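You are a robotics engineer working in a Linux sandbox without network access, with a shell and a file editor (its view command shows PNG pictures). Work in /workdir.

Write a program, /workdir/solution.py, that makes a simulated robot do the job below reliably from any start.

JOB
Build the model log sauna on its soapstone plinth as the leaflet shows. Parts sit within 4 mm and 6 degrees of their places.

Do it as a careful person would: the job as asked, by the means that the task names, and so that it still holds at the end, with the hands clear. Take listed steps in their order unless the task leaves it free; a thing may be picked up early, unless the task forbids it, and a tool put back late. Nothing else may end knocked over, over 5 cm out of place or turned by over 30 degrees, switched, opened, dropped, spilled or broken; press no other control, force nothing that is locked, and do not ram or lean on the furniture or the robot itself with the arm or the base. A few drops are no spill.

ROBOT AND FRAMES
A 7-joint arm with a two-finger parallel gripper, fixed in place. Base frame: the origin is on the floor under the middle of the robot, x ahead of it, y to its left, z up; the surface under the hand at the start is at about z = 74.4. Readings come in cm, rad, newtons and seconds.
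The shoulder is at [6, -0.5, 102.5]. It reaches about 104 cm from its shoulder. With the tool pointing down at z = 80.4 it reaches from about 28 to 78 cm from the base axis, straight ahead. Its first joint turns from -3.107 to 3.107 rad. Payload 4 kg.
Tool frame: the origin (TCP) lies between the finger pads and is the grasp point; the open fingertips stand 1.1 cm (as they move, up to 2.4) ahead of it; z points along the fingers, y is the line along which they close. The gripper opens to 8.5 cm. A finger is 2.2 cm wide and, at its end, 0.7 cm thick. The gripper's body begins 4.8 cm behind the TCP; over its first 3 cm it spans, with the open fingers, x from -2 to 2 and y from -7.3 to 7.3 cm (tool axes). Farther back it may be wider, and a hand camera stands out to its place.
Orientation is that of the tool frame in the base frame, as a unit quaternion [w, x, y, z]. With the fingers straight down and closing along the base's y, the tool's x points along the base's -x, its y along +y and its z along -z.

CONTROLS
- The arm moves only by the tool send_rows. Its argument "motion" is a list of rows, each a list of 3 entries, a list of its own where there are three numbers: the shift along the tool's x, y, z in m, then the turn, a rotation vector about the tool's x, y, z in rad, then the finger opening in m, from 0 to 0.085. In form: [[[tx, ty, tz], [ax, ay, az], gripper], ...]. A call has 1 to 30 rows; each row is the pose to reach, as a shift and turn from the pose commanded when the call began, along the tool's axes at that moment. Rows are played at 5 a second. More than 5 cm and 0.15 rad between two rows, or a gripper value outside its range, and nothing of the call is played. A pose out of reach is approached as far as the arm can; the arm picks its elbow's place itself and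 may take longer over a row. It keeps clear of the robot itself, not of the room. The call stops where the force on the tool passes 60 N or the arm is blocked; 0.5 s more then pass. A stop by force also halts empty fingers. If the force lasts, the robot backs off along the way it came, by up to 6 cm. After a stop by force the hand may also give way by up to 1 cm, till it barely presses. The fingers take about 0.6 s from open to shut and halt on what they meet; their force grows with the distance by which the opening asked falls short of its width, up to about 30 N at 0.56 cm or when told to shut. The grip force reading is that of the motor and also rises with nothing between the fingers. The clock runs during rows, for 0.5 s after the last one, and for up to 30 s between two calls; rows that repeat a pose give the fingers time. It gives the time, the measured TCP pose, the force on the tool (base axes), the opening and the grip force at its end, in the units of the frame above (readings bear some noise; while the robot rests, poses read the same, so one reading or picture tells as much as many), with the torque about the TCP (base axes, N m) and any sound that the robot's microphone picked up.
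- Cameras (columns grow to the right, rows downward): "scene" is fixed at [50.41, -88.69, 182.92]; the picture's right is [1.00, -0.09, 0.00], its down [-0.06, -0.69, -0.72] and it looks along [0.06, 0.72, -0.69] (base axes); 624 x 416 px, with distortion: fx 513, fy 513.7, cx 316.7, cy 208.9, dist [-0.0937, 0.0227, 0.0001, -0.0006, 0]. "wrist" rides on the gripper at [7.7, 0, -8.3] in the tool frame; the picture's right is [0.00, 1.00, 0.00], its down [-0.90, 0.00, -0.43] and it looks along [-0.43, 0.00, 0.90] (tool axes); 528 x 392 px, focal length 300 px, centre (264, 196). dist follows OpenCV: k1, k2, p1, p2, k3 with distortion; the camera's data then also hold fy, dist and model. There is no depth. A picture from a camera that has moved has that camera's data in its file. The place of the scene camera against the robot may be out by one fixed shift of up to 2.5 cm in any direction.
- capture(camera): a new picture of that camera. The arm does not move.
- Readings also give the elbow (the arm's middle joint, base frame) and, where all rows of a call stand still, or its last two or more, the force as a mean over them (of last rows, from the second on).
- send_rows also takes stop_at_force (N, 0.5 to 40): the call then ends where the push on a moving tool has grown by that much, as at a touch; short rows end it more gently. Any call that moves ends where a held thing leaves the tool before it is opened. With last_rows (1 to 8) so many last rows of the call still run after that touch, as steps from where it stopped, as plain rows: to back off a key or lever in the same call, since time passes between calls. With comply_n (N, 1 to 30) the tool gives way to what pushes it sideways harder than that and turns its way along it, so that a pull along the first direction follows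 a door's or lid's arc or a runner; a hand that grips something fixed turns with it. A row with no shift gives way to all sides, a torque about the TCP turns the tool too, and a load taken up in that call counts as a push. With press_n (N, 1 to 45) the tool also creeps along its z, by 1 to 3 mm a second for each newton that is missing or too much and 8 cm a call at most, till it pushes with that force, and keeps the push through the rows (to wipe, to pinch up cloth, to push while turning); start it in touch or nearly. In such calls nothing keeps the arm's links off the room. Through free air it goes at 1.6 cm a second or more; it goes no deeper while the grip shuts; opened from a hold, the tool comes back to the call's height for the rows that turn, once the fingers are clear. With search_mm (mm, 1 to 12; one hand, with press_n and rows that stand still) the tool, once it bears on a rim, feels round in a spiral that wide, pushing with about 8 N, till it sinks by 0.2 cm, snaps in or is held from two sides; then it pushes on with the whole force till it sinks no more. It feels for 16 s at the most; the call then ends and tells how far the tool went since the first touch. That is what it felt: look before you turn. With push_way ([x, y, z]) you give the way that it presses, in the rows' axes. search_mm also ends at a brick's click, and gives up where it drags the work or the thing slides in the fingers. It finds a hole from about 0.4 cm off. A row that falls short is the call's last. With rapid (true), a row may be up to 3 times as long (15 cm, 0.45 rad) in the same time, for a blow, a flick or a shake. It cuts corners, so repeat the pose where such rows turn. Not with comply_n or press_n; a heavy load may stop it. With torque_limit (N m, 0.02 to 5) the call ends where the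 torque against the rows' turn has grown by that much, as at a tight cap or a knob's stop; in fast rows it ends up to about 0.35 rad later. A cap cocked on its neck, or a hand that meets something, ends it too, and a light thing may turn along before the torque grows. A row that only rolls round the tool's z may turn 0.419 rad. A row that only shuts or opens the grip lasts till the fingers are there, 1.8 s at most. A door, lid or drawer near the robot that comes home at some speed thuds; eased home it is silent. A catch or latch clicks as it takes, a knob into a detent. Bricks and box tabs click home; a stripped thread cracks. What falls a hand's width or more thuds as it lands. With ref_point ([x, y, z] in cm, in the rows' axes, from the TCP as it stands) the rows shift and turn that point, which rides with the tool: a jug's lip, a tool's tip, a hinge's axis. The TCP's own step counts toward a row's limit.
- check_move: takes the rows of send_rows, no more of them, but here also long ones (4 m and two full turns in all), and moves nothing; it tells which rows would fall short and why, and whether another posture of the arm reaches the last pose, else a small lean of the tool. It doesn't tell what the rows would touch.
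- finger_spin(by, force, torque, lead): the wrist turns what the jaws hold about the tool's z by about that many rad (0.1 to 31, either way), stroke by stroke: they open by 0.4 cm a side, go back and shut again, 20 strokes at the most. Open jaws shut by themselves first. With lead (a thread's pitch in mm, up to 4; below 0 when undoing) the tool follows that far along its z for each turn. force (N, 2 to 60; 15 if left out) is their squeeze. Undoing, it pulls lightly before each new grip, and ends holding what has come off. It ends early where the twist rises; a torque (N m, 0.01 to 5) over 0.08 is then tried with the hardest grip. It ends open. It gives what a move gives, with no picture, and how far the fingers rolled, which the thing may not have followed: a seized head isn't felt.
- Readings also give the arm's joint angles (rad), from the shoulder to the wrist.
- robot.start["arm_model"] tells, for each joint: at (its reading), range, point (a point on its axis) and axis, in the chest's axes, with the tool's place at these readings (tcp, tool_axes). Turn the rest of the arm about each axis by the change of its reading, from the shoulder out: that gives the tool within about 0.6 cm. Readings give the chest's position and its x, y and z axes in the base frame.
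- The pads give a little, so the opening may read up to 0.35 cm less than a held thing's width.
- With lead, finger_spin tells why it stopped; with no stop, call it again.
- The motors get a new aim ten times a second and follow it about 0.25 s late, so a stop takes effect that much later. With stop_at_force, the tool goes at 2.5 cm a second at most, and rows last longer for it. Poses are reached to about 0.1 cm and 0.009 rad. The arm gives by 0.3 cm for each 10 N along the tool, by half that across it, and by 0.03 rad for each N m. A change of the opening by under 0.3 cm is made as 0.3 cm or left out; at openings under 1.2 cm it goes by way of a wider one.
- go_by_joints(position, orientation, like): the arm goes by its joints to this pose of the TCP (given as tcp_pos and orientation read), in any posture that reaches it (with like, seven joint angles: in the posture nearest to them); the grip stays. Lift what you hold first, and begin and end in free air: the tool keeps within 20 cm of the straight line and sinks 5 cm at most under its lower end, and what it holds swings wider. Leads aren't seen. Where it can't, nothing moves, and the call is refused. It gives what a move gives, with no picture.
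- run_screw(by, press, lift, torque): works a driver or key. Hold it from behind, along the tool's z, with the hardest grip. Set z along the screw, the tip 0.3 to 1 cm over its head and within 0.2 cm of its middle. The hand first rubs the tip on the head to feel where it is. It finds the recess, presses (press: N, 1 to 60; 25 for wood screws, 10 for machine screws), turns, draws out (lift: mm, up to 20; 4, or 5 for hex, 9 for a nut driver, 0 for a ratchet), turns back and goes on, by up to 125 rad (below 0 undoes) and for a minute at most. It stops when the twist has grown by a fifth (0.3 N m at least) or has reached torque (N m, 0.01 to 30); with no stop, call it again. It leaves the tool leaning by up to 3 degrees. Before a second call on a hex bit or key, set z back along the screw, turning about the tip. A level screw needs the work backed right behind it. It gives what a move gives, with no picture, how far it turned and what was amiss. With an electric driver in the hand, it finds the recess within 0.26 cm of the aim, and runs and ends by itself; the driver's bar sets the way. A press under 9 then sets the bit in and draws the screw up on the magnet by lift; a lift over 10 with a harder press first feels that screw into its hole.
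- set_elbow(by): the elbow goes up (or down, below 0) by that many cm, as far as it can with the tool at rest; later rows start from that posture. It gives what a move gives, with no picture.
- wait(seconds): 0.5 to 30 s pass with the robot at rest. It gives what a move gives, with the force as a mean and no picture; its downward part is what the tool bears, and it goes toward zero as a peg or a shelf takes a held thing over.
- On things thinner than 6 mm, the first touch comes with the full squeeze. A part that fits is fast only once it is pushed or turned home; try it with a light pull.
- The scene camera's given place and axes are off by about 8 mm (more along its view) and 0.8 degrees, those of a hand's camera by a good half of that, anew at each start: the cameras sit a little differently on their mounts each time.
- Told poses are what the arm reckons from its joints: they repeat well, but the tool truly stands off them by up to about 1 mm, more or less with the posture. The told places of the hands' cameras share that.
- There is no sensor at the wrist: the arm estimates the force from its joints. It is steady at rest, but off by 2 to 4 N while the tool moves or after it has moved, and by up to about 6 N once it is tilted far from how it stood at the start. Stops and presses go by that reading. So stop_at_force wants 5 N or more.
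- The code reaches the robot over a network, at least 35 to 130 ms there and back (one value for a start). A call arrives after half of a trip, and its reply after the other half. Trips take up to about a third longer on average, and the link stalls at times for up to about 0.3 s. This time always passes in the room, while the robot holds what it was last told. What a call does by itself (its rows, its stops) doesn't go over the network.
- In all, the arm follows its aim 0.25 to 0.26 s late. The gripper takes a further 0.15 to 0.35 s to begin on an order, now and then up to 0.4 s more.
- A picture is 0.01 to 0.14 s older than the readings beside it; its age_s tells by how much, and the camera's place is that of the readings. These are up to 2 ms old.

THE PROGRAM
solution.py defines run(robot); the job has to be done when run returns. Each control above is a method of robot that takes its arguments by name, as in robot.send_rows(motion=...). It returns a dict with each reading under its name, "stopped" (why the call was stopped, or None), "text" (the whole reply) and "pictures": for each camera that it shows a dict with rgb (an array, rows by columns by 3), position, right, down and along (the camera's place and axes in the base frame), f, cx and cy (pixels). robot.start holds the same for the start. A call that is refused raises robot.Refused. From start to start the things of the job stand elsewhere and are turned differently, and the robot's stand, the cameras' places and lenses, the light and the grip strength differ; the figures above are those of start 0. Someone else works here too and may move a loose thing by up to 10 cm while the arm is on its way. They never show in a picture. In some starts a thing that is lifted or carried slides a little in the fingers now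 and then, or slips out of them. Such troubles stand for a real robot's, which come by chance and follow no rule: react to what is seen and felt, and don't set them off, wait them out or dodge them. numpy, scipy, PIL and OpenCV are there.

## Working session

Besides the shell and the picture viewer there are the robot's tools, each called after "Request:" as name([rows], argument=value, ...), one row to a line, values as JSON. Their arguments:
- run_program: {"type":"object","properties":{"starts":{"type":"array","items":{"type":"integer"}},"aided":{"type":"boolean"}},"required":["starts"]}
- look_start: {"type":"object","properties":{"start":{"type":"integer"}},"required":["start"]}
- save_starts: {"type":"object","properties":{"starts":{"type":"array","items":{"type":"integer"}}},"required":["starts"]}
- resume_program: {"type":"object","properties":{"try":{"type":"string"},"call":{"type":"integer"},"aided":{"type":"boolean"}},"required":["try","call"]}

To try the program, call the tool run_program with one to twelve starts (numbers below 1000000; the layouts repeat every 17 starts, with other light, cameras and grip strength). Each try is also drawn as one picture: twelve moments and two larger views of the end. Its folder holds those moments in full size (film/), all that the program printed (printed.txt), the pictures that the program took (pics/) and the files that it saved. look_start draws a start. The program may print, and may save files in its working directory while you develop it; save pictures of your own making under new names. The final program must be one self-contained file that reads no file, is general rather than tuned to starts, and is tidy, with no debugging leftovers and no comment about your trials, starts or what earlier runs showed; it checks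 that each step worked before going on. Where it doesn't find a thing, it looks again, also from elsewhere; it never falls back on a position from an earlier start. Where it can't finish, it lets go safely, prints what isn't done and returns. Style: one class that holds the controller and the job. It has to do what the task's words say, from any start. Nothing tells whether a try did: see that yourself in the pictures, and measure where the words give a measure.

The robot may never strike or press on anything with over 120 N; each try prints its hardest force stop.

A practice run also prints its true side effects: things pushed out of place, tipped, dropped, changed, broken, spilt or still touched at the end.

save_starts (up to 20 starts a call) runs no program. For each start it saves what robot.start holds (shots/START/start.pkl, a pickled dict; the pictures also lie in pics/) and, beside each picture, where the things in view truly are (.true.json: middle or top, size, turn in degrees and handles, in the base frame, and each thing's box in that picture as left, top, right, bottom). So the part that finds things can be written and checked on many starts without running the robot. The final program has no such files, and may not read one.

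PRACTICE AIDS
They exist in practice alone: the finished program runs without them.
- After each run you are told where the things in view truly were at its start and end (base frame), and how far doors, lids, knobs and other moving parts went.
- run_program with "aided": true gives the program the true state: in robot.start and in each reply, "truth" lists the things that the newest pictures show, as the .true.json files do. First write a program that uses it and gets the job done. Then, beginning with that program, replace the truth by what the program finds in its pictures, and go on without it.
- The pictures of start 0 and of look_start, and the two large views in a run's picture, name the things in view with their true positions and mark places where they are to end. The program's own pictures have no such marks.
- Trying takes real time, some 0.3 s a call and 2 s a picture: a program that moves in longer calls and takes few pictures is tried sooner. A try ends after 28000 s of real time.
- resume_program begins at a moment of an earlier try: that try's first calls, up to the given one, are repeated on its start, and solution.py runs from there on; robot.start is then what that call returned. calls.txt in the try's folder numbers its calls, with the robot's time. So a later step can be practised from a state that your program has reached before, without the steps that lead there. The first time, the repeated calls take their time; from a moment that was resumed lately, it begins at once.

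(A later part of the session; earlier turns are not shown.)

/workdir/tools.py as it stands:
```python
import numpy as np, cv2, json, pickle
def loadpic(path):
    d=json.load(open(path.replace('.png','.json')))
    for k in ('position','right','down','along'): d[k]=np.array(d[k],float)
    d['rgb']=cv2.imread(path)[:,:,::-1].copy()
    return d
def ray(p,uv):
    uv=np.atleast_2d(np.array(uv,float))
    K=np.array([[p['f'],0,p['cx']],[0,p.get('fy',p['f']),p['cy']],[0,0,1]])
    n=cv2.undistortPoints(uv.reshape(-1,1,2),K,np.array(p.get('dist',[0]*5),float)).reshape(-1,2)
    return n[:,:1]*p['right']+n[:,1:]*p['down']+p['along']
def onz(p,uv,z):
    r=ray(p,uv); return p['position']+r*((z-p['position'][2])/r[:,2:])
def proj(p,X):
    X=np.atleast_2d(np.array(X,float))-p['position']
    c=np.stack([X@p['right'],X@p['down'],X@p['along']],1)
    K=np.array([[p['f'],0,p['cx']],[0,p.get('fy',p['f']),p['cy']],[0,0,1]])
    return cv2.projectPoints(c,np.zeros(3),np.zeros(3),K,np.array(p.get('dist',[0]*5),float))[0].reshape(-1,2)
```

Request:
run_program(starts=[4], aided=true)

```text
start 4: the program ran to its end; ended at 64 s after 65 calls; force stops 0; side effects: none; picture: runs/003_start4/film.png
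truly, at the start (base frame, cm): soapstone plinth middle [52.5, 20.8, 75.2], turned -50.0 degrees; short log middle [11.1, 47.5, 75.1], turned 127.0 degrees; short log middle [39.4, 16.6, 75.1], turned -57.0 degrees; short log middle [18.0, 53.1, 75.1], turned -64.0 degrees; short log middle [28.1, 27.7, 75.1], turned -34.0 degrees; short log middle [36.2, 49.9, 75.1], turned 137.0 degrees; short log middle [24.8, 38.5, 75.1], turned -135.0 degrees; long log middle [31.0, 46.5, 75.1], turned -49.0 degrees; long log middle [47.4, 61.1, 75.1], turned 132.0 degrees; long log middle [37.6, 55.3, 75.1], turned -52.0 degrees; long log middle [39.3, 61.2, 75.1], turned -52.0 degrees; stub log middle [74.0, 26.9, 75.1], turned 93.0 degrees; stub log middle [39.2, 34.2, 75.1], turned -51.0 degrees; stub log middle [57.6, 35.7, 75.1], turned -77.0 degrees; stub log middle [62.3, 41.4, 75.1], turned -31.0 degrees; log gable middle [62.8, 2.3, 76.8], turned -13.0 degrees
truly, at the end (base frame, cm): soapstone plinth middle [52.5, 20.8, 75.2], turned -50.0 degrees; short log middle [39.4, 16.6, 75.1], turned -57.0 degrees; short log middle [28.1, 27.7, 75.1], turned -34.0 degrees; short log middle [24.8, 38.5, 75.1], turned -135.0 degrees; long log middle [47.4, 61.1, 75.1], turned 132.0 degrees; long log middle [37.6, 55.3, 75.1], turned -52.0 degrees; long log middle [39.3, 61.2, 75.1], turned -52.0 degrees; stub log middle [74.0, 26.9, 75.1], turned 93.0 degrees; stub log middle [39.2, 34.2, 75.1], turned -51.0 degrees; stub log middle [57.6, 35.7, 75.1], turned -77.0 degrees; stub log middle [62.3, 41.4, 75.1], turned -31.0 degrees; log gable middle [62.8, 2.3, 76.8], turned -13.0 degrees; log gable middle [84.3, -18.7, 76.8], turned -18.0 degrees; red model door middle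 [64.0, -11.4, 77.0], turned -8.0 degrees; black model stove middle [50.2, 2.0, 75.5], turned 171.0 degrees; dark model roof middle [87.8, 0.1, 77.8], turned -51.0 degrees
 75.2], [21.6, 16.5, 2.7], -50.0), ('log gable', [62.8, 2.3, 76.8], [14.0, 1.8, 5.9], -13.0)]
plinth [('soapstone plinth', [52.5, 20.8, 75.2], [21.6, 16.5, 2.7], -50.0), ('log gable', [62.8, 2.3, 76.8], [14.0, 1.8, 5.9], -13.0)]
plinth [('soapstone plinth', [52.5, 20.8, 75.2], [21.6, 16.5, 2.7], -50.0), ('log gable', [62.8, 2.3, 76.8], [14.0, 1.8, 5.9], -13.0)]
plinth [('soapstone plinth', [52.5, 20.8, 75.2], [21.6, 16.5, 2.7], -50.0), ('log gable', [62.8, 2.3, 76.8], [14.0, 1.8, 5.9], -13.0)]
chim [('soapstone plinth', [52.5, 20.8, 75.2], [21.6, 16.5, 2.7], -50.0), ('log gable', [62.8, 2.3, 76.8], [14.0, 1.8, 5.9], -13.0)]
chim [('soapstone plinth', [52.5, 20.8, 75.2], [21.6, 16.5, 2.7], -50.0), ('log gable', [62.8, 2.3, 76.8], [14.0, 1.8, 5.9], -13.0)]
chim [('soapstone plinth', [52.5, 20.8, 75.2], [21.6, 16.5, 2.7], -50.0), ('log gable', [62.8, 2.3, 76.8], [14.0, 1.8, 5.9], -13.0)]
stove [('soapstone plinth', [52.5, 20.8, 75.2], [21.6, 16.5, 2.7], -50.0), ('log gable', [62.8, 2.3, 76.8], [14.0, 1.8, 5.9], -13.0)]
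stove [('soapstone plinth', [52.5, 20.8, 75.2], [21.6, 16.5, 2.7], -50.0), ('log gable', [62.8, 2.3, 76.8], [14.0, 1.8, 5.9], -13.0)]
stove [('soapstone plinth', [52.5, 20.8, 75.2], [21.6, 16.5, 2.7], -50.0), ('log gable', [62.8, 2.3, 76.8], [14.0, 1.8, 5.9], -13.0)]
gable [('soapstone plinth', [52.5, 20.8, 75.2], [21.6, 16.5, 2.7], -50.0), ('log gable', [62.8, 2.3, 76.8], [14.0, 1.8, 5.9], -13.0)]
gable [('soapstone plinth', [52.5, 20.8, 75.2], [21.6, 16.5, 2.7], -50.0), ('log gable', [62.8, 2.3, 76.8], [14.0, 1.8, 5.9], -13.0)]
gable [('soapstone plinth', [52.5, 20.8, 75.2], [21.6, 16.5, 2.7], -50.0), ('log gable', [62.8, 2.3, 76.8], [14.0, 1.8, 5.9], -13.0)]
door [('soapstone plinth', [52.5, 20.8, 75.2], [21.6, 16.5, 2.7], -50.0), ('log gable', [62.8, 2.3, 76.8], [14.0, 1.8, 5.9], -13.0)]
door [('soapstone plinth', [52.5, 20.8, 75.2], [21.6, 16.5, 2.7], -50.0), ('log gable', [62.8, 2.3, 76.8], [14.0, 1.8, 5.9], -13.0)]
door [('soapstone plinth', [52.5, 20.8, 75.2], [21.6, 16.5, 2.7], -50.0), ('log gable', [62.8, 2.3, 76.8], [14.0, 1.8, 5.9], -13.0)]
roof [('soapstone plinth', [52.5, 20.8, 75.2], [21.6, 16.5, 2.7], -50.0), ('log gable', [62.8, 2.3, 76.8], [14.0, 1.8, 5.9], -13.0)]
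roof [('soapstone plinth', [52.5, 20.8, 75.2], [21.6, 16.5, 2.7], -50.0), ('log gable', [62.8, 2.3, 76.8], [14.0, 1.8, 5.9], -13.0)]
roof [('soapstone plinth', [52.5, 20.8, 75.2], [21.6, 16.5, 2.7], -50.0), ('log gable', [62.8, 2.3, 76.8], [14.0, 1.8, 5.9], -13.0)]
```

```bash
cd /workdir/runs/003_start4; ls . pics | head -120 | tr '\n' ' '; head -70 printed.txt | cut -c1-250; head calls.txt
```

```text
.: calls.txt film film.png log.pkl pics printed.txt solution.py  pics: 000_scene.json 000_scene.png 000_wrist.json 000_wrist.png 003_wrist.json 003_wrist.png 006_wrist.json 006_wrist.png 008_wrist.json 008_wrist.png 010_wrist.json 010_wrist.png 013_wrist.json 013_wrist.png 015_wrist.json 015_wrist.png 017_wrist.json 017_wrist.png 020_wrist.json 020_wrist.png 022_wrist.json 022_wrist.png 024_wrist.json 024_wrist.png 027_wrist.json 027_wrist.png 029_wrist.json 029_wrist.png 031_wrist.json 031_wrist.png 034_wrist.json 034_wrist.png 037_wrist.json 037_wrist.png 039_wrist.json 039_wrist.png 042_wrist.json 042_wrist.png 045_wrist.json 045_wrist.png 047_wrist.json 047_wrist.png 050_wrist.json 050_wrist.png 053_wrist.json 053_wrist.png 056_wrist.json 056_wrist.png 058_wrist.json 058_wrist.png 062_wrist.json 062_wrist.png 064_wrist.json 064_wrist.png 066_wrist.json 066_wrist.png 070_wrist.json 070_wrist.png 072_wrist.json 072_wrist.png 074_wrist.json 074_wrist.png time: 1.2
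tcp_pos: [26.86, 37.26, 109.13]
orientation: [0.0, -0.001, 1.0, 0.0]
wrist_force: [1.3, 0.1, -0.7]
moment: [-0.05, 0.11, 0.02]
finger_gap: 8.51
grip_force: 0.1
joint angles: [1.035, 0.274, -0.03, 1.389, 0.009, 1.477, 2.077]
elbow: [12.27, 9.51, 142.99]
joints allow a turn about the tool's z of: [5.411, -1.047]
chest position: [-0.01, 0.0, 102.47]
chest axes: [[1.0, 0.0, 0.0], [0.0, 1.0, 0.0], [0.0, 0.0, 1.0]]
dict_keys(['stopped', 'text', 'time', 'tcp_pos', 'orientation', 'wrist_force', 'moment', 'finger_gap', 'grip_force', 'joint angles', 'elbow', "joints allow a turn about the tool's z of", 'chest position', 'chest axes', 'truth', 'pictures']) dict_keys
snap leaf None [ 63.33  34.75 102.17] None None
taken
dict_keys(['stopped', 'text', 'taken', 'truth', 'pictures'])
snap leaf None [ 66.74  53.31 100.78] None None
snap leaf None [ 74.58  44.22 100.78] None None
off [-3.61854799  4.04025978 -0.05343279] time: 9.8
tcp_pos: [78.8, 39.18, 100.73]
orientation: [0.267, -0.334, 0.899, 0.1]
wrist_force: [1.2, -2.3, 0.2]
moment: [0.14, 0.29, 0.35]
finger_gap: 8.51
grip_force: 0.1
joint angles: [0.216, 1.281, -1.784, 0.546, 1.641, 1.353, 3.065]
elbow: [45.48, 7.41, 115.09]
out of reach, approached as far as the arm can: row 2 (row 2: joint 7 at its end (1 is at the shoulder); short by 1.4 cm and 0.0 rad)
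joints allow a turn about the tool's z of: [6.109, 0.0]
chest position: [-0.01, 0.0, 102.47]
chest axes: [[1.0, 0.0, 0.0], [0.0, 1.0, 0.0], [0.0, 0.0, 1.0]]
snap leaf None [ 82.42  35.14 100.78] None None
off [-3.59013341e+00  4.09341263e+00 -3.43278994e-03] time: 12.2
tcp_pos: [60.55, 55.16, 94.69]
orientation: [0.267, -0.334, 0.898, 0.099]
wrist_force: [0.7, -1.7, 1.5]
moment: [0.14, 0.08, 0.2]
finger_gap: 8.51
grip_force: 0.1
joint angles: [0.374, 1.314, -1.658, 1.049, 1.777, 1.34, 2.396]
elbow: [44.2, 13.6, 113.7]
joints allow a turn about the tool's z of: [5.585, -0.524]
chest position: [-0.01, 0.0, 102.47]
chest axes: [[1.0, 0.0001, 0.0], [-0.0001, 1.0, 0.0], [0.0, 0.0, 1.0]]
snap leaf None [64.14 51.07 94.69] None None
off [-3.52108201  3.99743844 -0.07343279] time: 13.9
tcp_pos: [68.46, 45.98, 94.62]
orientation: [0.267, -0.333, 0.899, 0.099]
wrist_force: [1.1, -1.0, 0.4]
moment: [-0.03, 0.24, 0.12]
finger_gap: 8.51
grip_force: 0.1
joint angles: [0.176, 1.339, -1.707, 1.049, 1.731, 1.306, 2.59]
elbow: [46.4, 5.89, 112.81]
joints allow a turn about the tool's z of: [5.76, -0.349]
chest position: [-0.01, 0.0, 102.47]
chest axes: [[1.0, 0.0, 0.0], [0.0, 1.0, 0.0], [0.0, 0.0, 1.0]]
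snap leaf None [71.98 41.98 94.69] None None
off [-3.62203061e+00  3.98146426e+00 -3.43278994e-03] time: 15.5
tcp_pos: [76.2, 36.88, 94.69]
orientation: [0.267, -0.333, 0.899, 0.099]
wrist_force: [0.3, -1.2, 0.7]
moment: [0.12, 0.11, 0.05]
finger_gap: 8.51
grip_force: 0.0
joint angles: [0.044, 1.367, -1.756, 0.925, 1.676, 1.285, 2.855]
elbow: [47.09, 0.52, 111.6]
joints allow a turn about the tool's z of: [5.934, -0.175]
chest position: [-0.01, 0.0, 102.47]
chest axes: [[1.0, -0.0001, 0.0], [0.0001, 1.0, 0.0], [0.0, 0.0, 1.0]]
1 1.2 s send_rows
2 4.2 s send_rows
3 4.3 s capture
4 6.2 s send_rows
5 6.2 s capture
6 7.8 s send_rows
7 7.8 s capture
8 9.8 s send_rows
9 9.8 s capture
10 12.2 s send_rows
```

```bash
cd /workdir; cat > mont.py <<'E'
import sys,cv2,numpy as np
def mont(files,out,cols=3,s=1.0,rot=False,label=True):
    ims=[]
    for f in files:
        a=cv2.imread(f) if isinstance(f,str) else f
        if rot: a=a[::-1,::-1].copy()
        if s!=1: a=cv2.resize(a,None,fx=s,fy=s,interpolation=cv2.INTER_CUBIC if s>1 else cv2.INTER_AREA)
        if label and isinstance(f,str): cv2.putText(a,f.split('/')[-1][:8],(3,14),0,0.5,(255,255,0),1)
        ims.append(a)
    h=max(i.shape[0] for i in ims);w=max(i.shape[1] for i in ims)
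    ims=[cv2.copyMakeBorder(i,0,h-i.shape[0],0,w-i.shape[1],0) for i in ims]
    while len(ims)%cols: ims.append(ims[0]*0)
    cv2.imwrite(out,np.vstack([np.hstack(ims[i:i+cols]) for i in range(0,len(ims),cols)]))
if __name__=='__main__':
    d,cols,s,rot=sys.argv[1],int(sys.argv[2]),float(sys.argv[3]),int(sys.argv[4])
    mont([f'{d}/pics/{int(n):03d}_wrist.png' for n in sys.argv[5:]],'v/m.png',cols,s,rot)
E
python3 mont.py runs/003_start4 2 1.7 1 6 8 10 3
```

```text
(no output)
```

View /workdir/v/m.png

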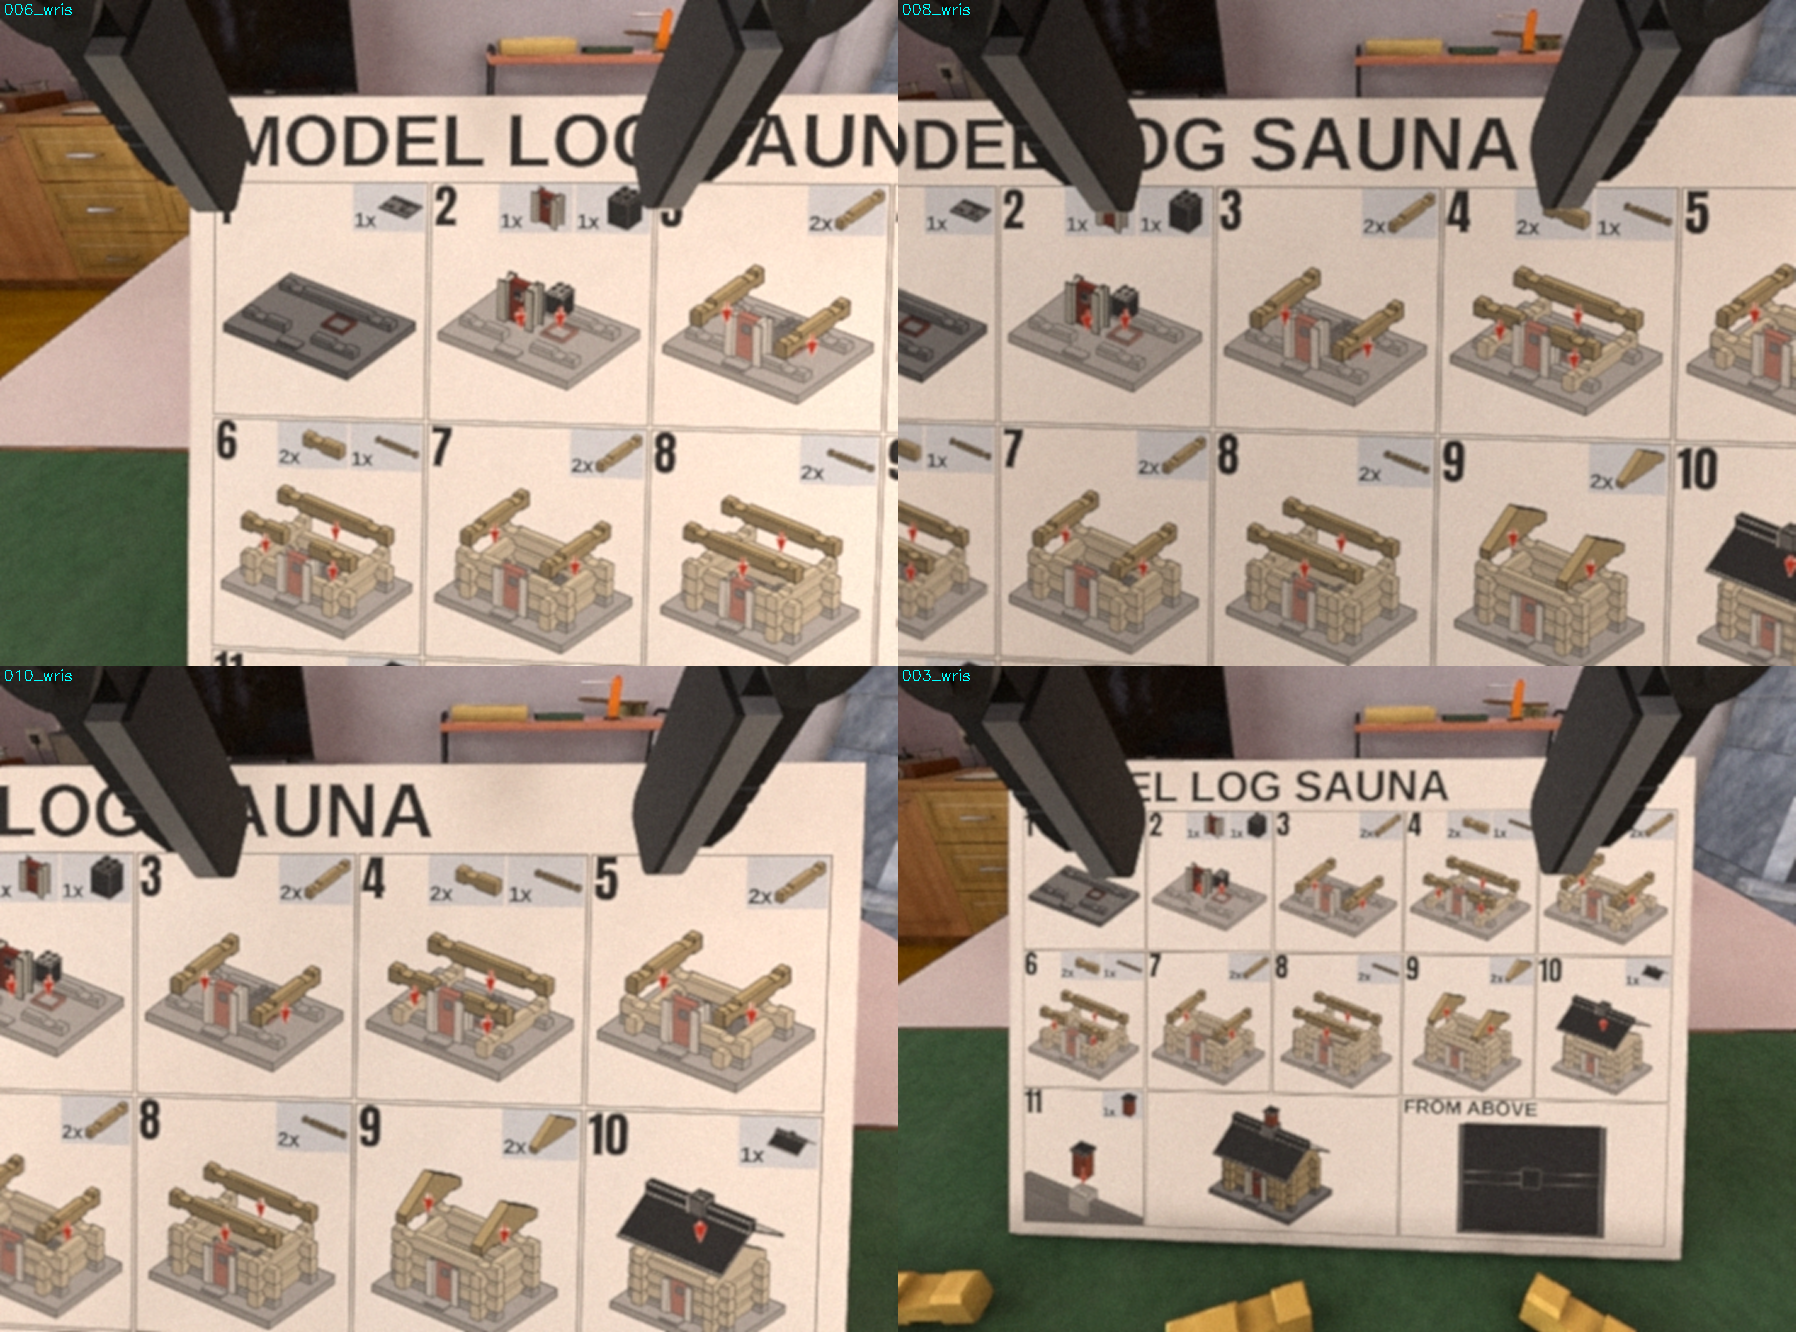

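```bash
cd /workdir; python3 mont.py runs/003_start4 3 1.25 1 29 31 34 37 39 42 45 47 50; cp v/m.png v/ma.png; python3 mont.py runs/003_start4 3 1.25 1 53 56 58 62 64 66 70 72 74
```

```text
(no output)
```

View /workdir/v/ma.png

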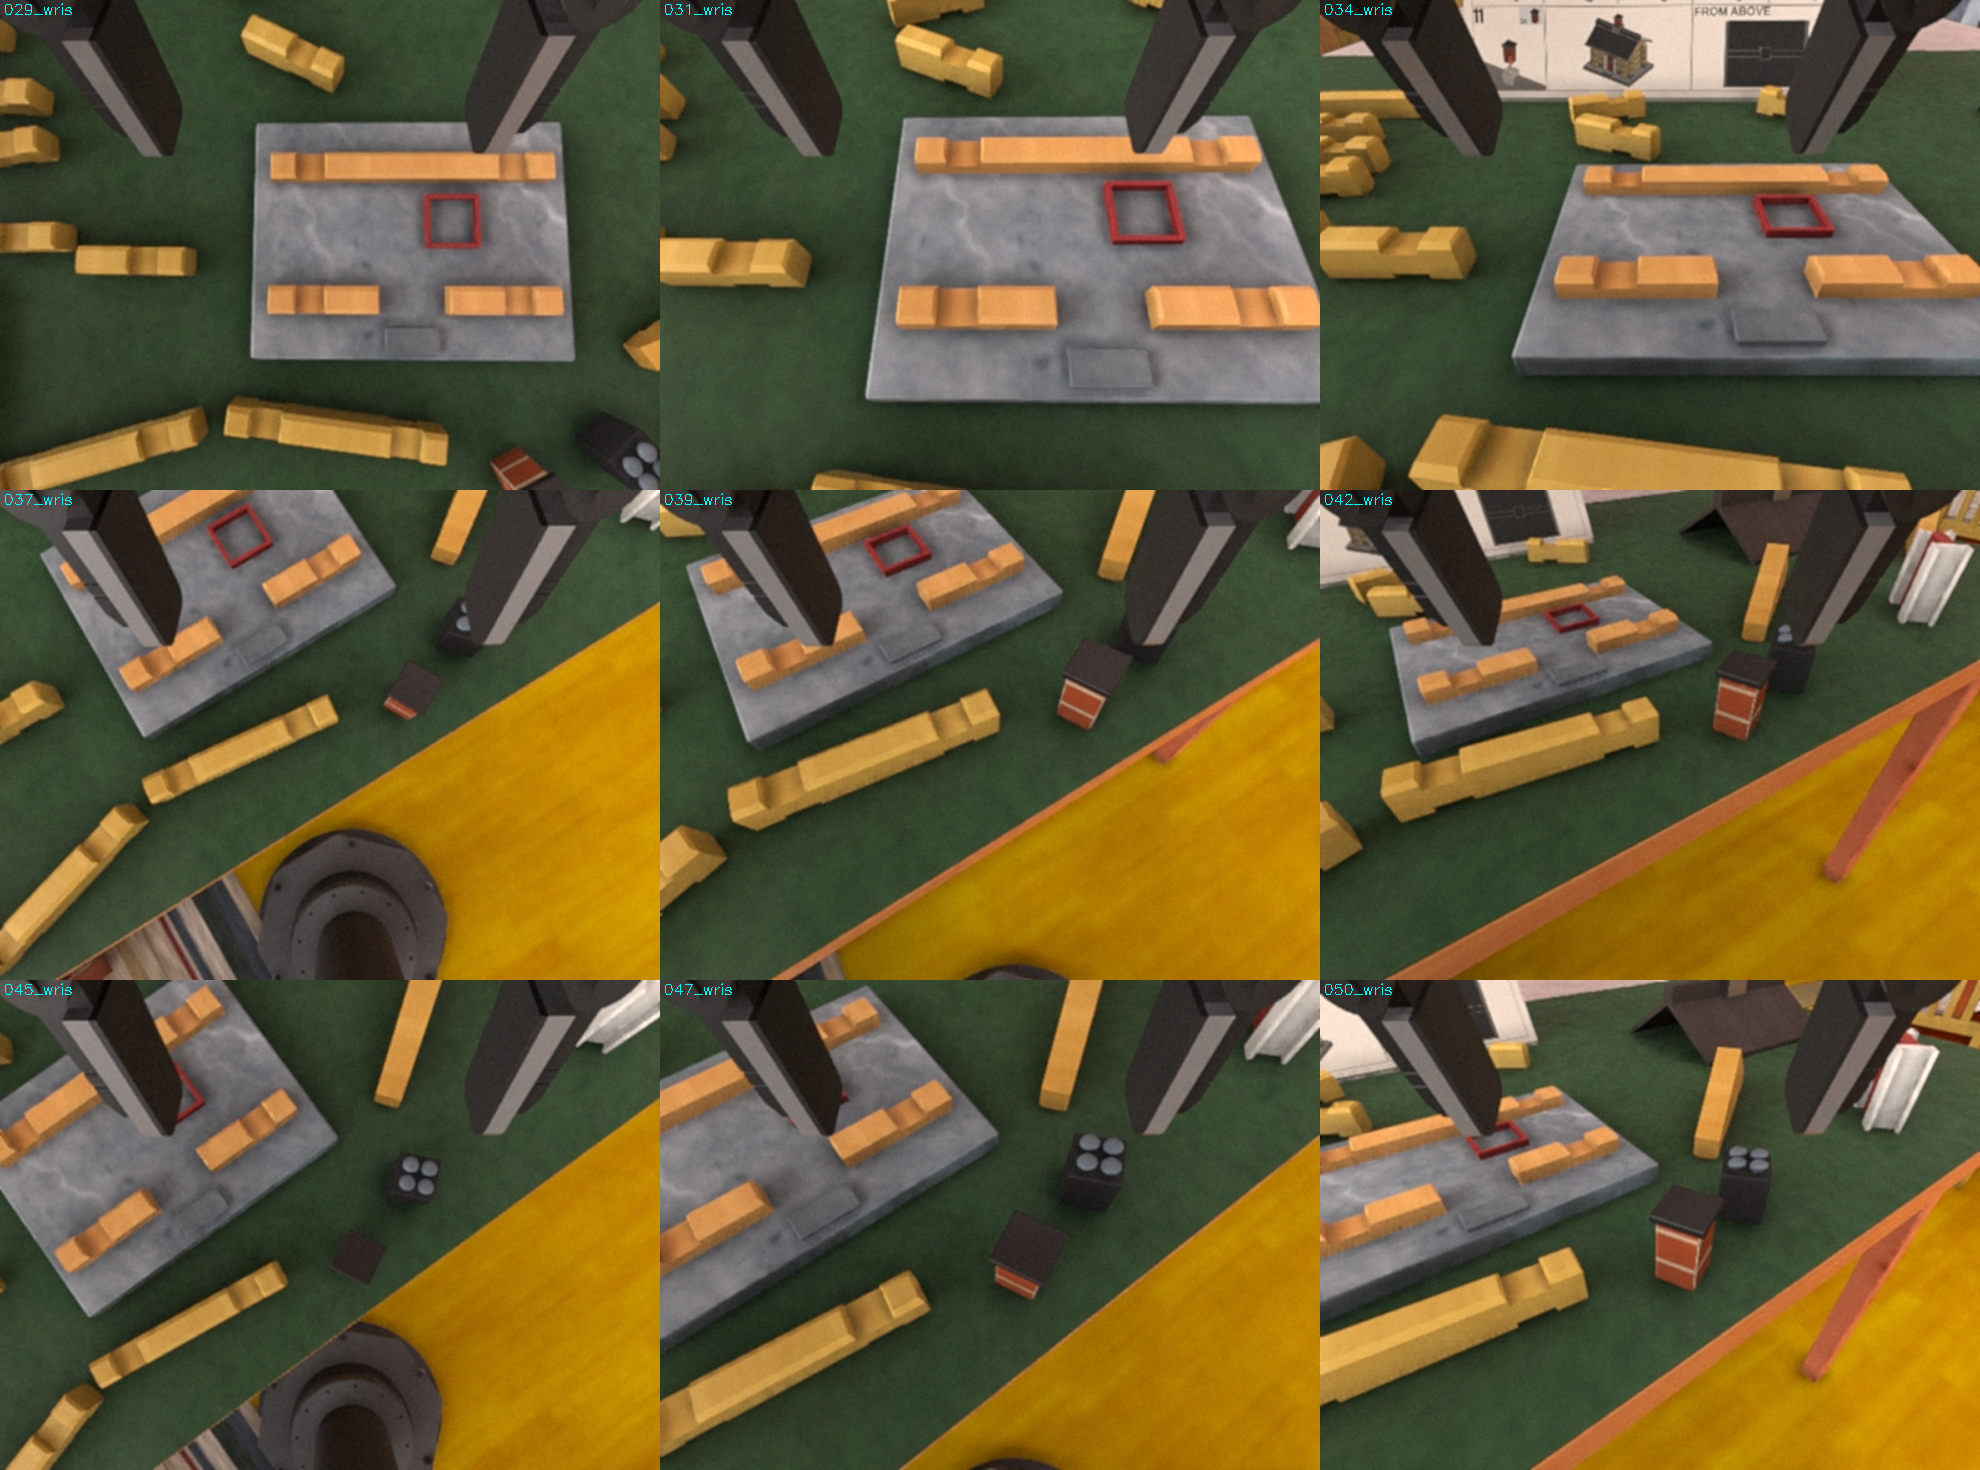

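View /workdir/v/m.png

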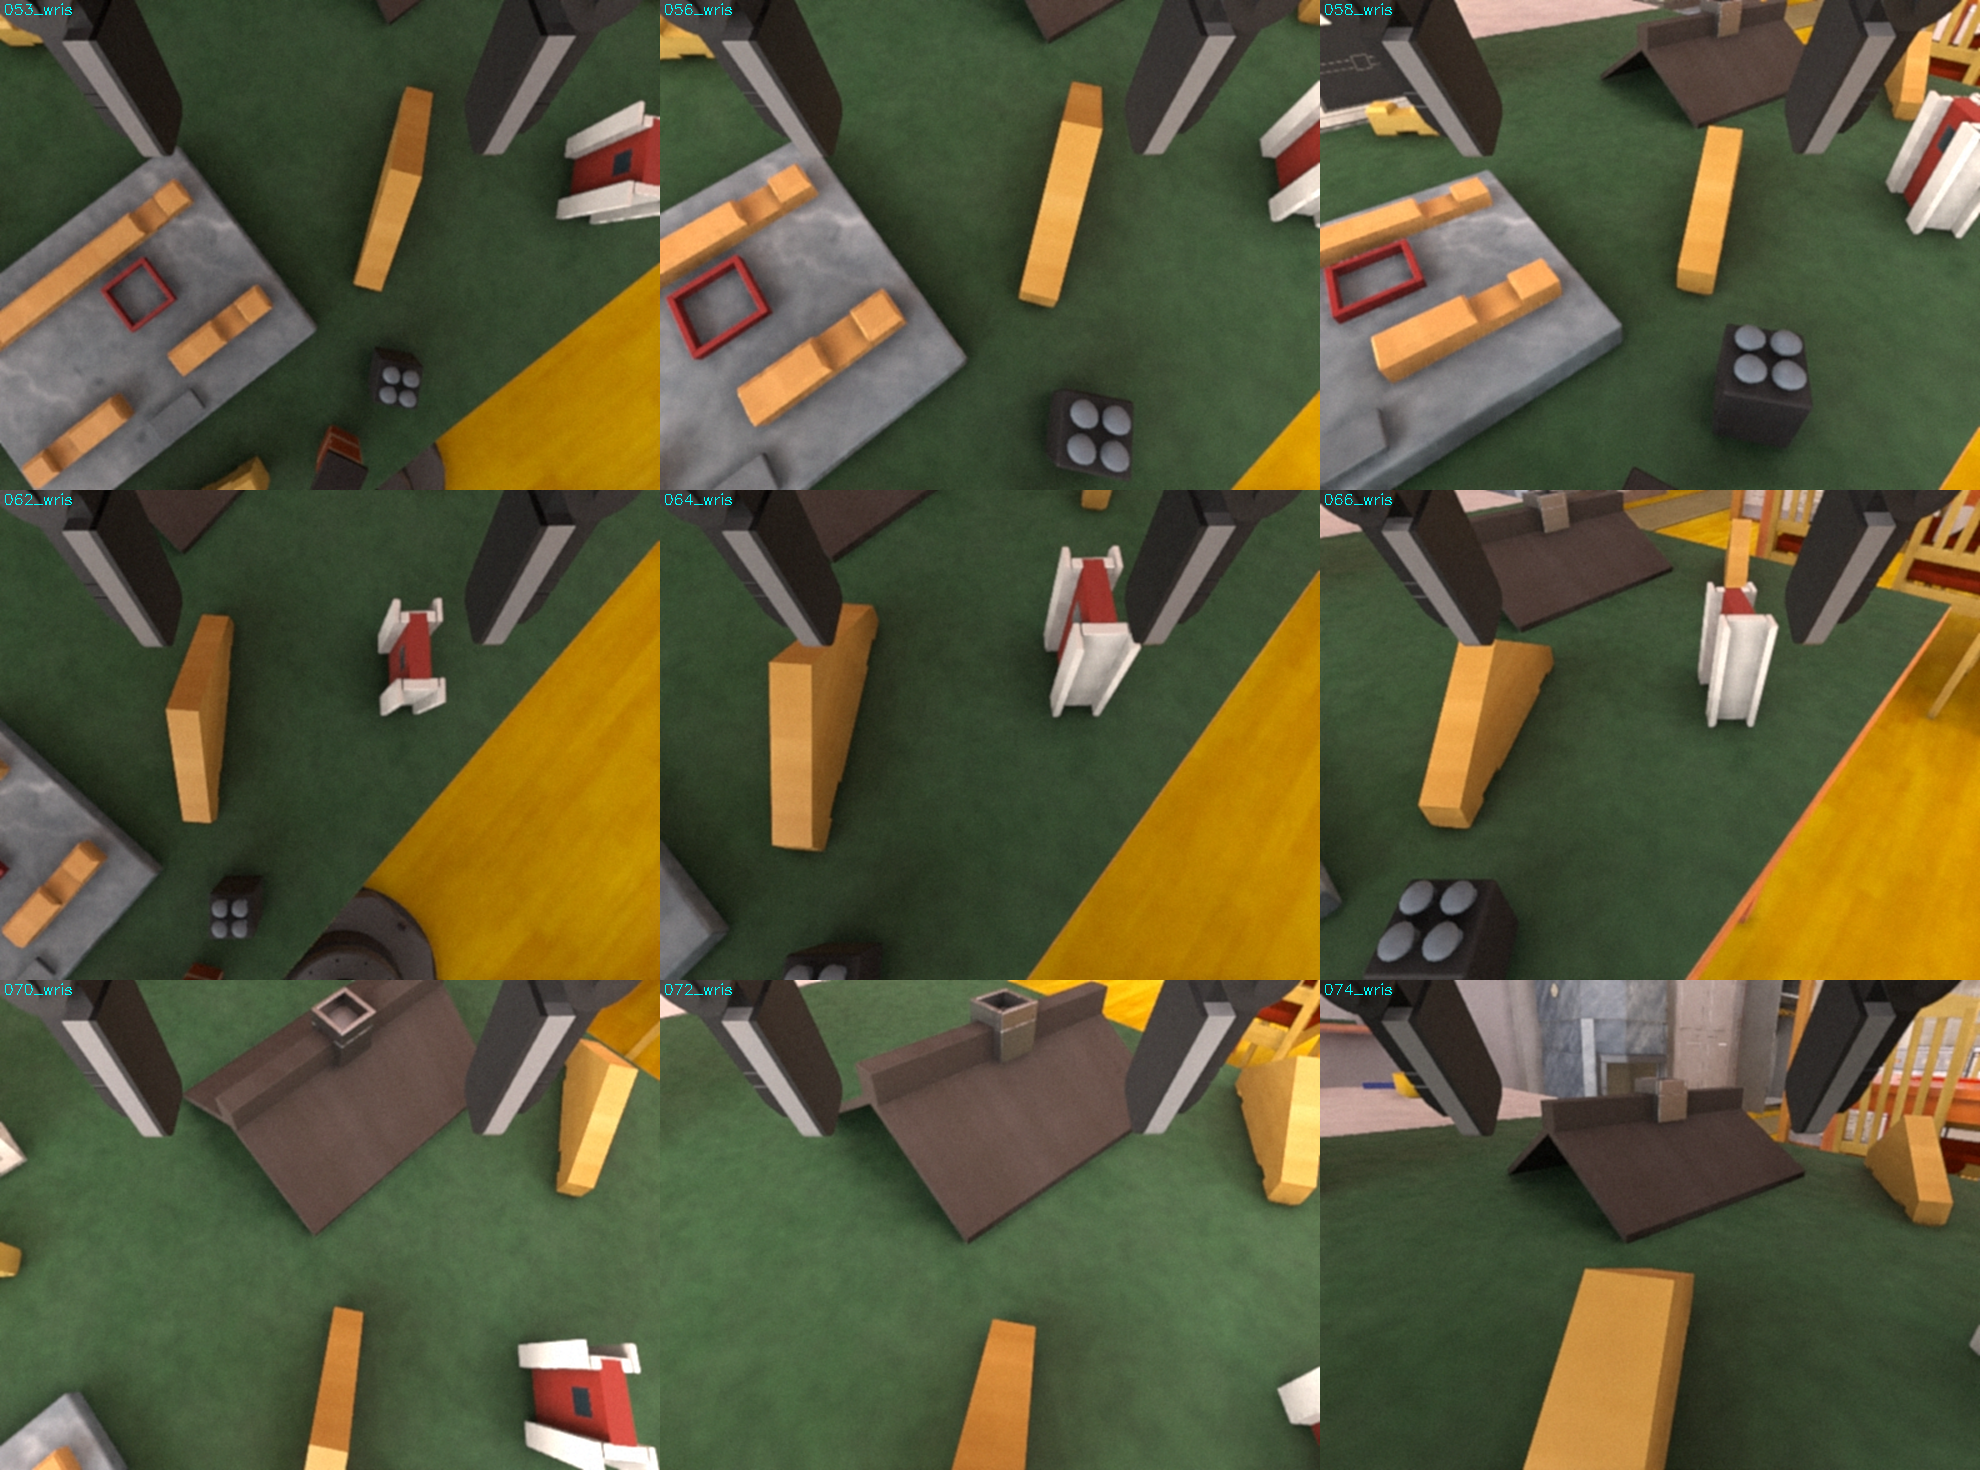

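Request:
save_starts(starts=[17,34,51,68,18,35,52,21,38,55,1000,1001,1002,1003,1004,1005,1006,1007,1008,1009])

```text
shots/17: start.pkl, pics/000_scene.true.json, pics/000_wrist.true.json
shots/34: start.pkl, pics/000_scene.true.json, pics/000_wrist.true.json
shots/51: start.pkl, pics/000_scene.true.json, pics/000_wrist.true.json
shots/68: start.pkl, pics/000_scene.true.json, pics/000_wrist.true.json
shots/18: start.pkl, pics/000_scene.true.json, pics/000_wrist.true.json
shots/35: start.pkl, pics/000_scene.true.json, pics/000_wrist.true.json
shots/52: start.pkl, pics/000_scene.true.json, pics/000_wrist.true.json
shots/21: start.pkl, pics/000_scene.true.json, pics/000_wrist.true.json
shots/38: start.pkl, pics/000_scene.true.json, pics/000_wrist.true.json
shots/55: start.pkl, pics/000_scene.true.json, pics/000_wrist.true.json
shots/1000: start.pkl, pics/000_scene.true.json, pics/000_wrist.true.json
shots/1001: start.pkl, pics/000_scene.true.json, pics/000_wrist.true.json
shots/1002: start.pkl, pics/000_scene.true.json, pics/000_wrist.true.json
shots/1003: start.pkl, pics/000_scene.true.json, pics/000_wrist.true.json
shots/1004: start.pkl, pics/000_scene.true.json, pics/000_wrist.true.json
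shots/1005: start.pkl, pics/000_scene.true.json, pics/000_wrist.true.json
shots/1006: start.pkl, pics/000_scene.true.json, pics/000_wrist.true.json
shots/1007: start.pkl, pics/000_scene.true.json, pics/000_wrist.true.json
shots/1008: start.pkl, pics/000_scene.true.json, pics/000_wrist.true.json
shots/1009: start.pkl, pics/000_scene.true.json, pics/000_wrist.true.json
```

```bash
cd /workdir; python3 -c "
import json,pickle,collections,numpy as np
for i in [0,17,34,51,68,1003,1,18,35,52,1004,4,21,38,55,1007]:
    s=pickle.load(open(f'shots/{i}/start.pkl','rb'))
    t=json.load(open(f'shots/{i}/pics/000_scene.true.json'))['things']
    p=t[0]
    print(i,i%17,s['tcp_pos'],s['pictures']['wrist']['f'],s['pictures']['scene']['position'],p['centre'],p['yaw'],t[1]['centre'],t[1]['yaw'],t[-1]['name'],t[-1]['centre'],t[-1]['yaw'], [x['tilt'] for x in t if x['tilt']])
"
cat > top.py <<'E'
from tools import *
from mont import mont
import sys
ims=[]
for i in map(int,sys.argv[1:]):
    p=loadpic(f'shots/{i}/pics/000_scene.png')
    t=json.load(open(f'shots/{i}/pics/000_scene.true.json'))['things']
    z=t[0]['foot_top_z'][0]+1.5
    s=3.0
    xs=np.arange(-15,115,1/s); ys=np.arange(100,-45,-1/s)
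    X,Y=np.meshgrid(xs,ys)
    uv=proj(p,np.stack([X.ravel(),Y.ravel(),X.ravel()*0+z],1)).reshape(*X.shape,2).astype(np.float32)
    a=cv2.remap(p['rgb'][:,:,::-1].copy(),uv[...,0],uv[...,1],cv2.INTER_CUBIC)
    for r in (30,72,82,92): cv2.circle(a,(int(21*s),int(100*s)),int(r*s),(255,255,0),1)
    cv2.putText(a,str(i),(5,25),0,0.8,(255,255,255),2)
    ims.append(a)
mont(ims,'v/m.png',5)
E
python3 top.py 0 1 2 3 4 5 6 7 8 9 10 11 12 13 14 15 16
```

```text
0 0 [38.61, 20.14, 105.82] 299.5 [ 50.41 -88.69 182.92] [55.6, 7.4, 75.7] -51.0 [21.9, 27.5, 75.6] -43.0 log gable [93.1, -23.2, 77.3] -108.0 []
17 0 [52.65, -13.6, 100.89] 299.5 [-18.36  31.41 148.25] [55.6, 7.4, 75.7] -51.0 [21.9, 27.5, 75.6] -43.0 log gable [93.1, -23.2, 77.3] -108.0 []
34 0 [52.15, -15.34, 100.83] 299.5 [ -9.08  59.47 142.07] [55.6, 7.4, 75.7] -51.0 [21.9, 27.5, 75.6] -43.0 log gable [93.1, -23.2, 77.3] -108.0 []
51 0 [45.73, 4.55, 105.15] 299.5 [ 64.36 -66.62 155.43] [55.6, 7.4, 75.7] -51.0 [21.9, 27.5, 75.6] -43.0 log gable [93.1, -23.2, 77.3] -108.0 []
68 0 [50.24, -3.26, 103.81] 299.5 [ 87.45 -70.1  144.38] [55.6, 7.4, 75.7] -51.0 [21.9, 27.5, 75.6] -43.0 log gable [93.1, -23.2, 77.3] -108.0 []
1003 0 [34.39, 30.48, 106.16] 299.5 [ 57.58 -68.78 201.13] [55.6, 7.4, 75.7] -51.0 [21.9, 27.5, 75.6] -43.0 log gable [93.1, -23.2, 77.3] -108.0 []
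1 1 [5.94, 37.12, 107.7] 299.5 [ 50.17 -31.66 171.51] [52.6, 31.8, 74.7] -136.0 [9.5, 55.8, 74.6] -44.0 log gable [59.1, 12.7, 76.3] -47.0 []
18 1 [43.74, 32.32, 97.39] 299.5 [ 62.46 -66.8  185.66] [52.6, 31.8, 74.7] -136.0 [9.5, 55.8, 74.6] -44.0 log gable [59.1, 12.7, 76.3] -47.0 []
35 1 [45.37, 7.49, 104.05] 299.5 [-30.81  68.99 144.47] [52.6, 31.8, 74.7] -136.0 [9.5, 55.8, 74.6] -44.0 log gable [59.1, 12.7, 76.3] -47.0 []
52 1 [45.66, -5.72, 107.75] 299.5 [-15.91  72.45 160.31] [52.6, 31.8, 74.7] -136.0 [9.5, 55.8, 74.6] -44.0 log gable [59.1, 12.7, 76.3] -47.0 []
1004 1 [12.36, 44.27, 105.49] 299.5 [ 80.59 -46.26 149.15] [52.6, 31.8, 74.7] -136.0 [9.5, 55.8, 74.6] -44.0 log gable [59.1, 12.7, 76.3] -47.0 []
4 4 [26.91, 37.25, 108.06] 299.5 [  60.35 -105.79  217.71] [52.5, 20.8, 75.2] -50.0 [11.1, 47.5, 75.1] 127.0 log gable [62.8, 2.3, 76.8] -13.0 []
21 4 [47.74, -11.67, 102.42] 299.5 [-22.89  39.52 157.85] [52.5, 20.8, 75.2] -50.0 [11.1, 47.5, 75.1] 127.0 log gable [62.8, 2.3, 76.8] -13.0 []
38 4 [50.0, 14.54, 101.71] 299.5 [  34.56 -102.36  156.48] [52.5, 20.8, 75.2] -50.0 [11.1, 47.5, 75.1] 127.0 log gable [62.8, 2.3, 76.8] -13.0 []
55 4 [41.31, 20.22, 101.68] 299.5 [ 61.23 -56.62 160.23] [52.5, 20.8, 75.2] -50.0 [11.1, 47.5, 75.1] 127.0 log gable [62.8, 2.3, 76.8] -13.0 []
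1007 4 [46.97, 2.22, 105.13] 299.5 [-25.24  56.35 145.82] [52.5, 20.8, 75.2] -50.0 [11.1, 47.5, 75.1] 127.0 log gable [62.8, 2.3, 76.8] -13.0 []
```

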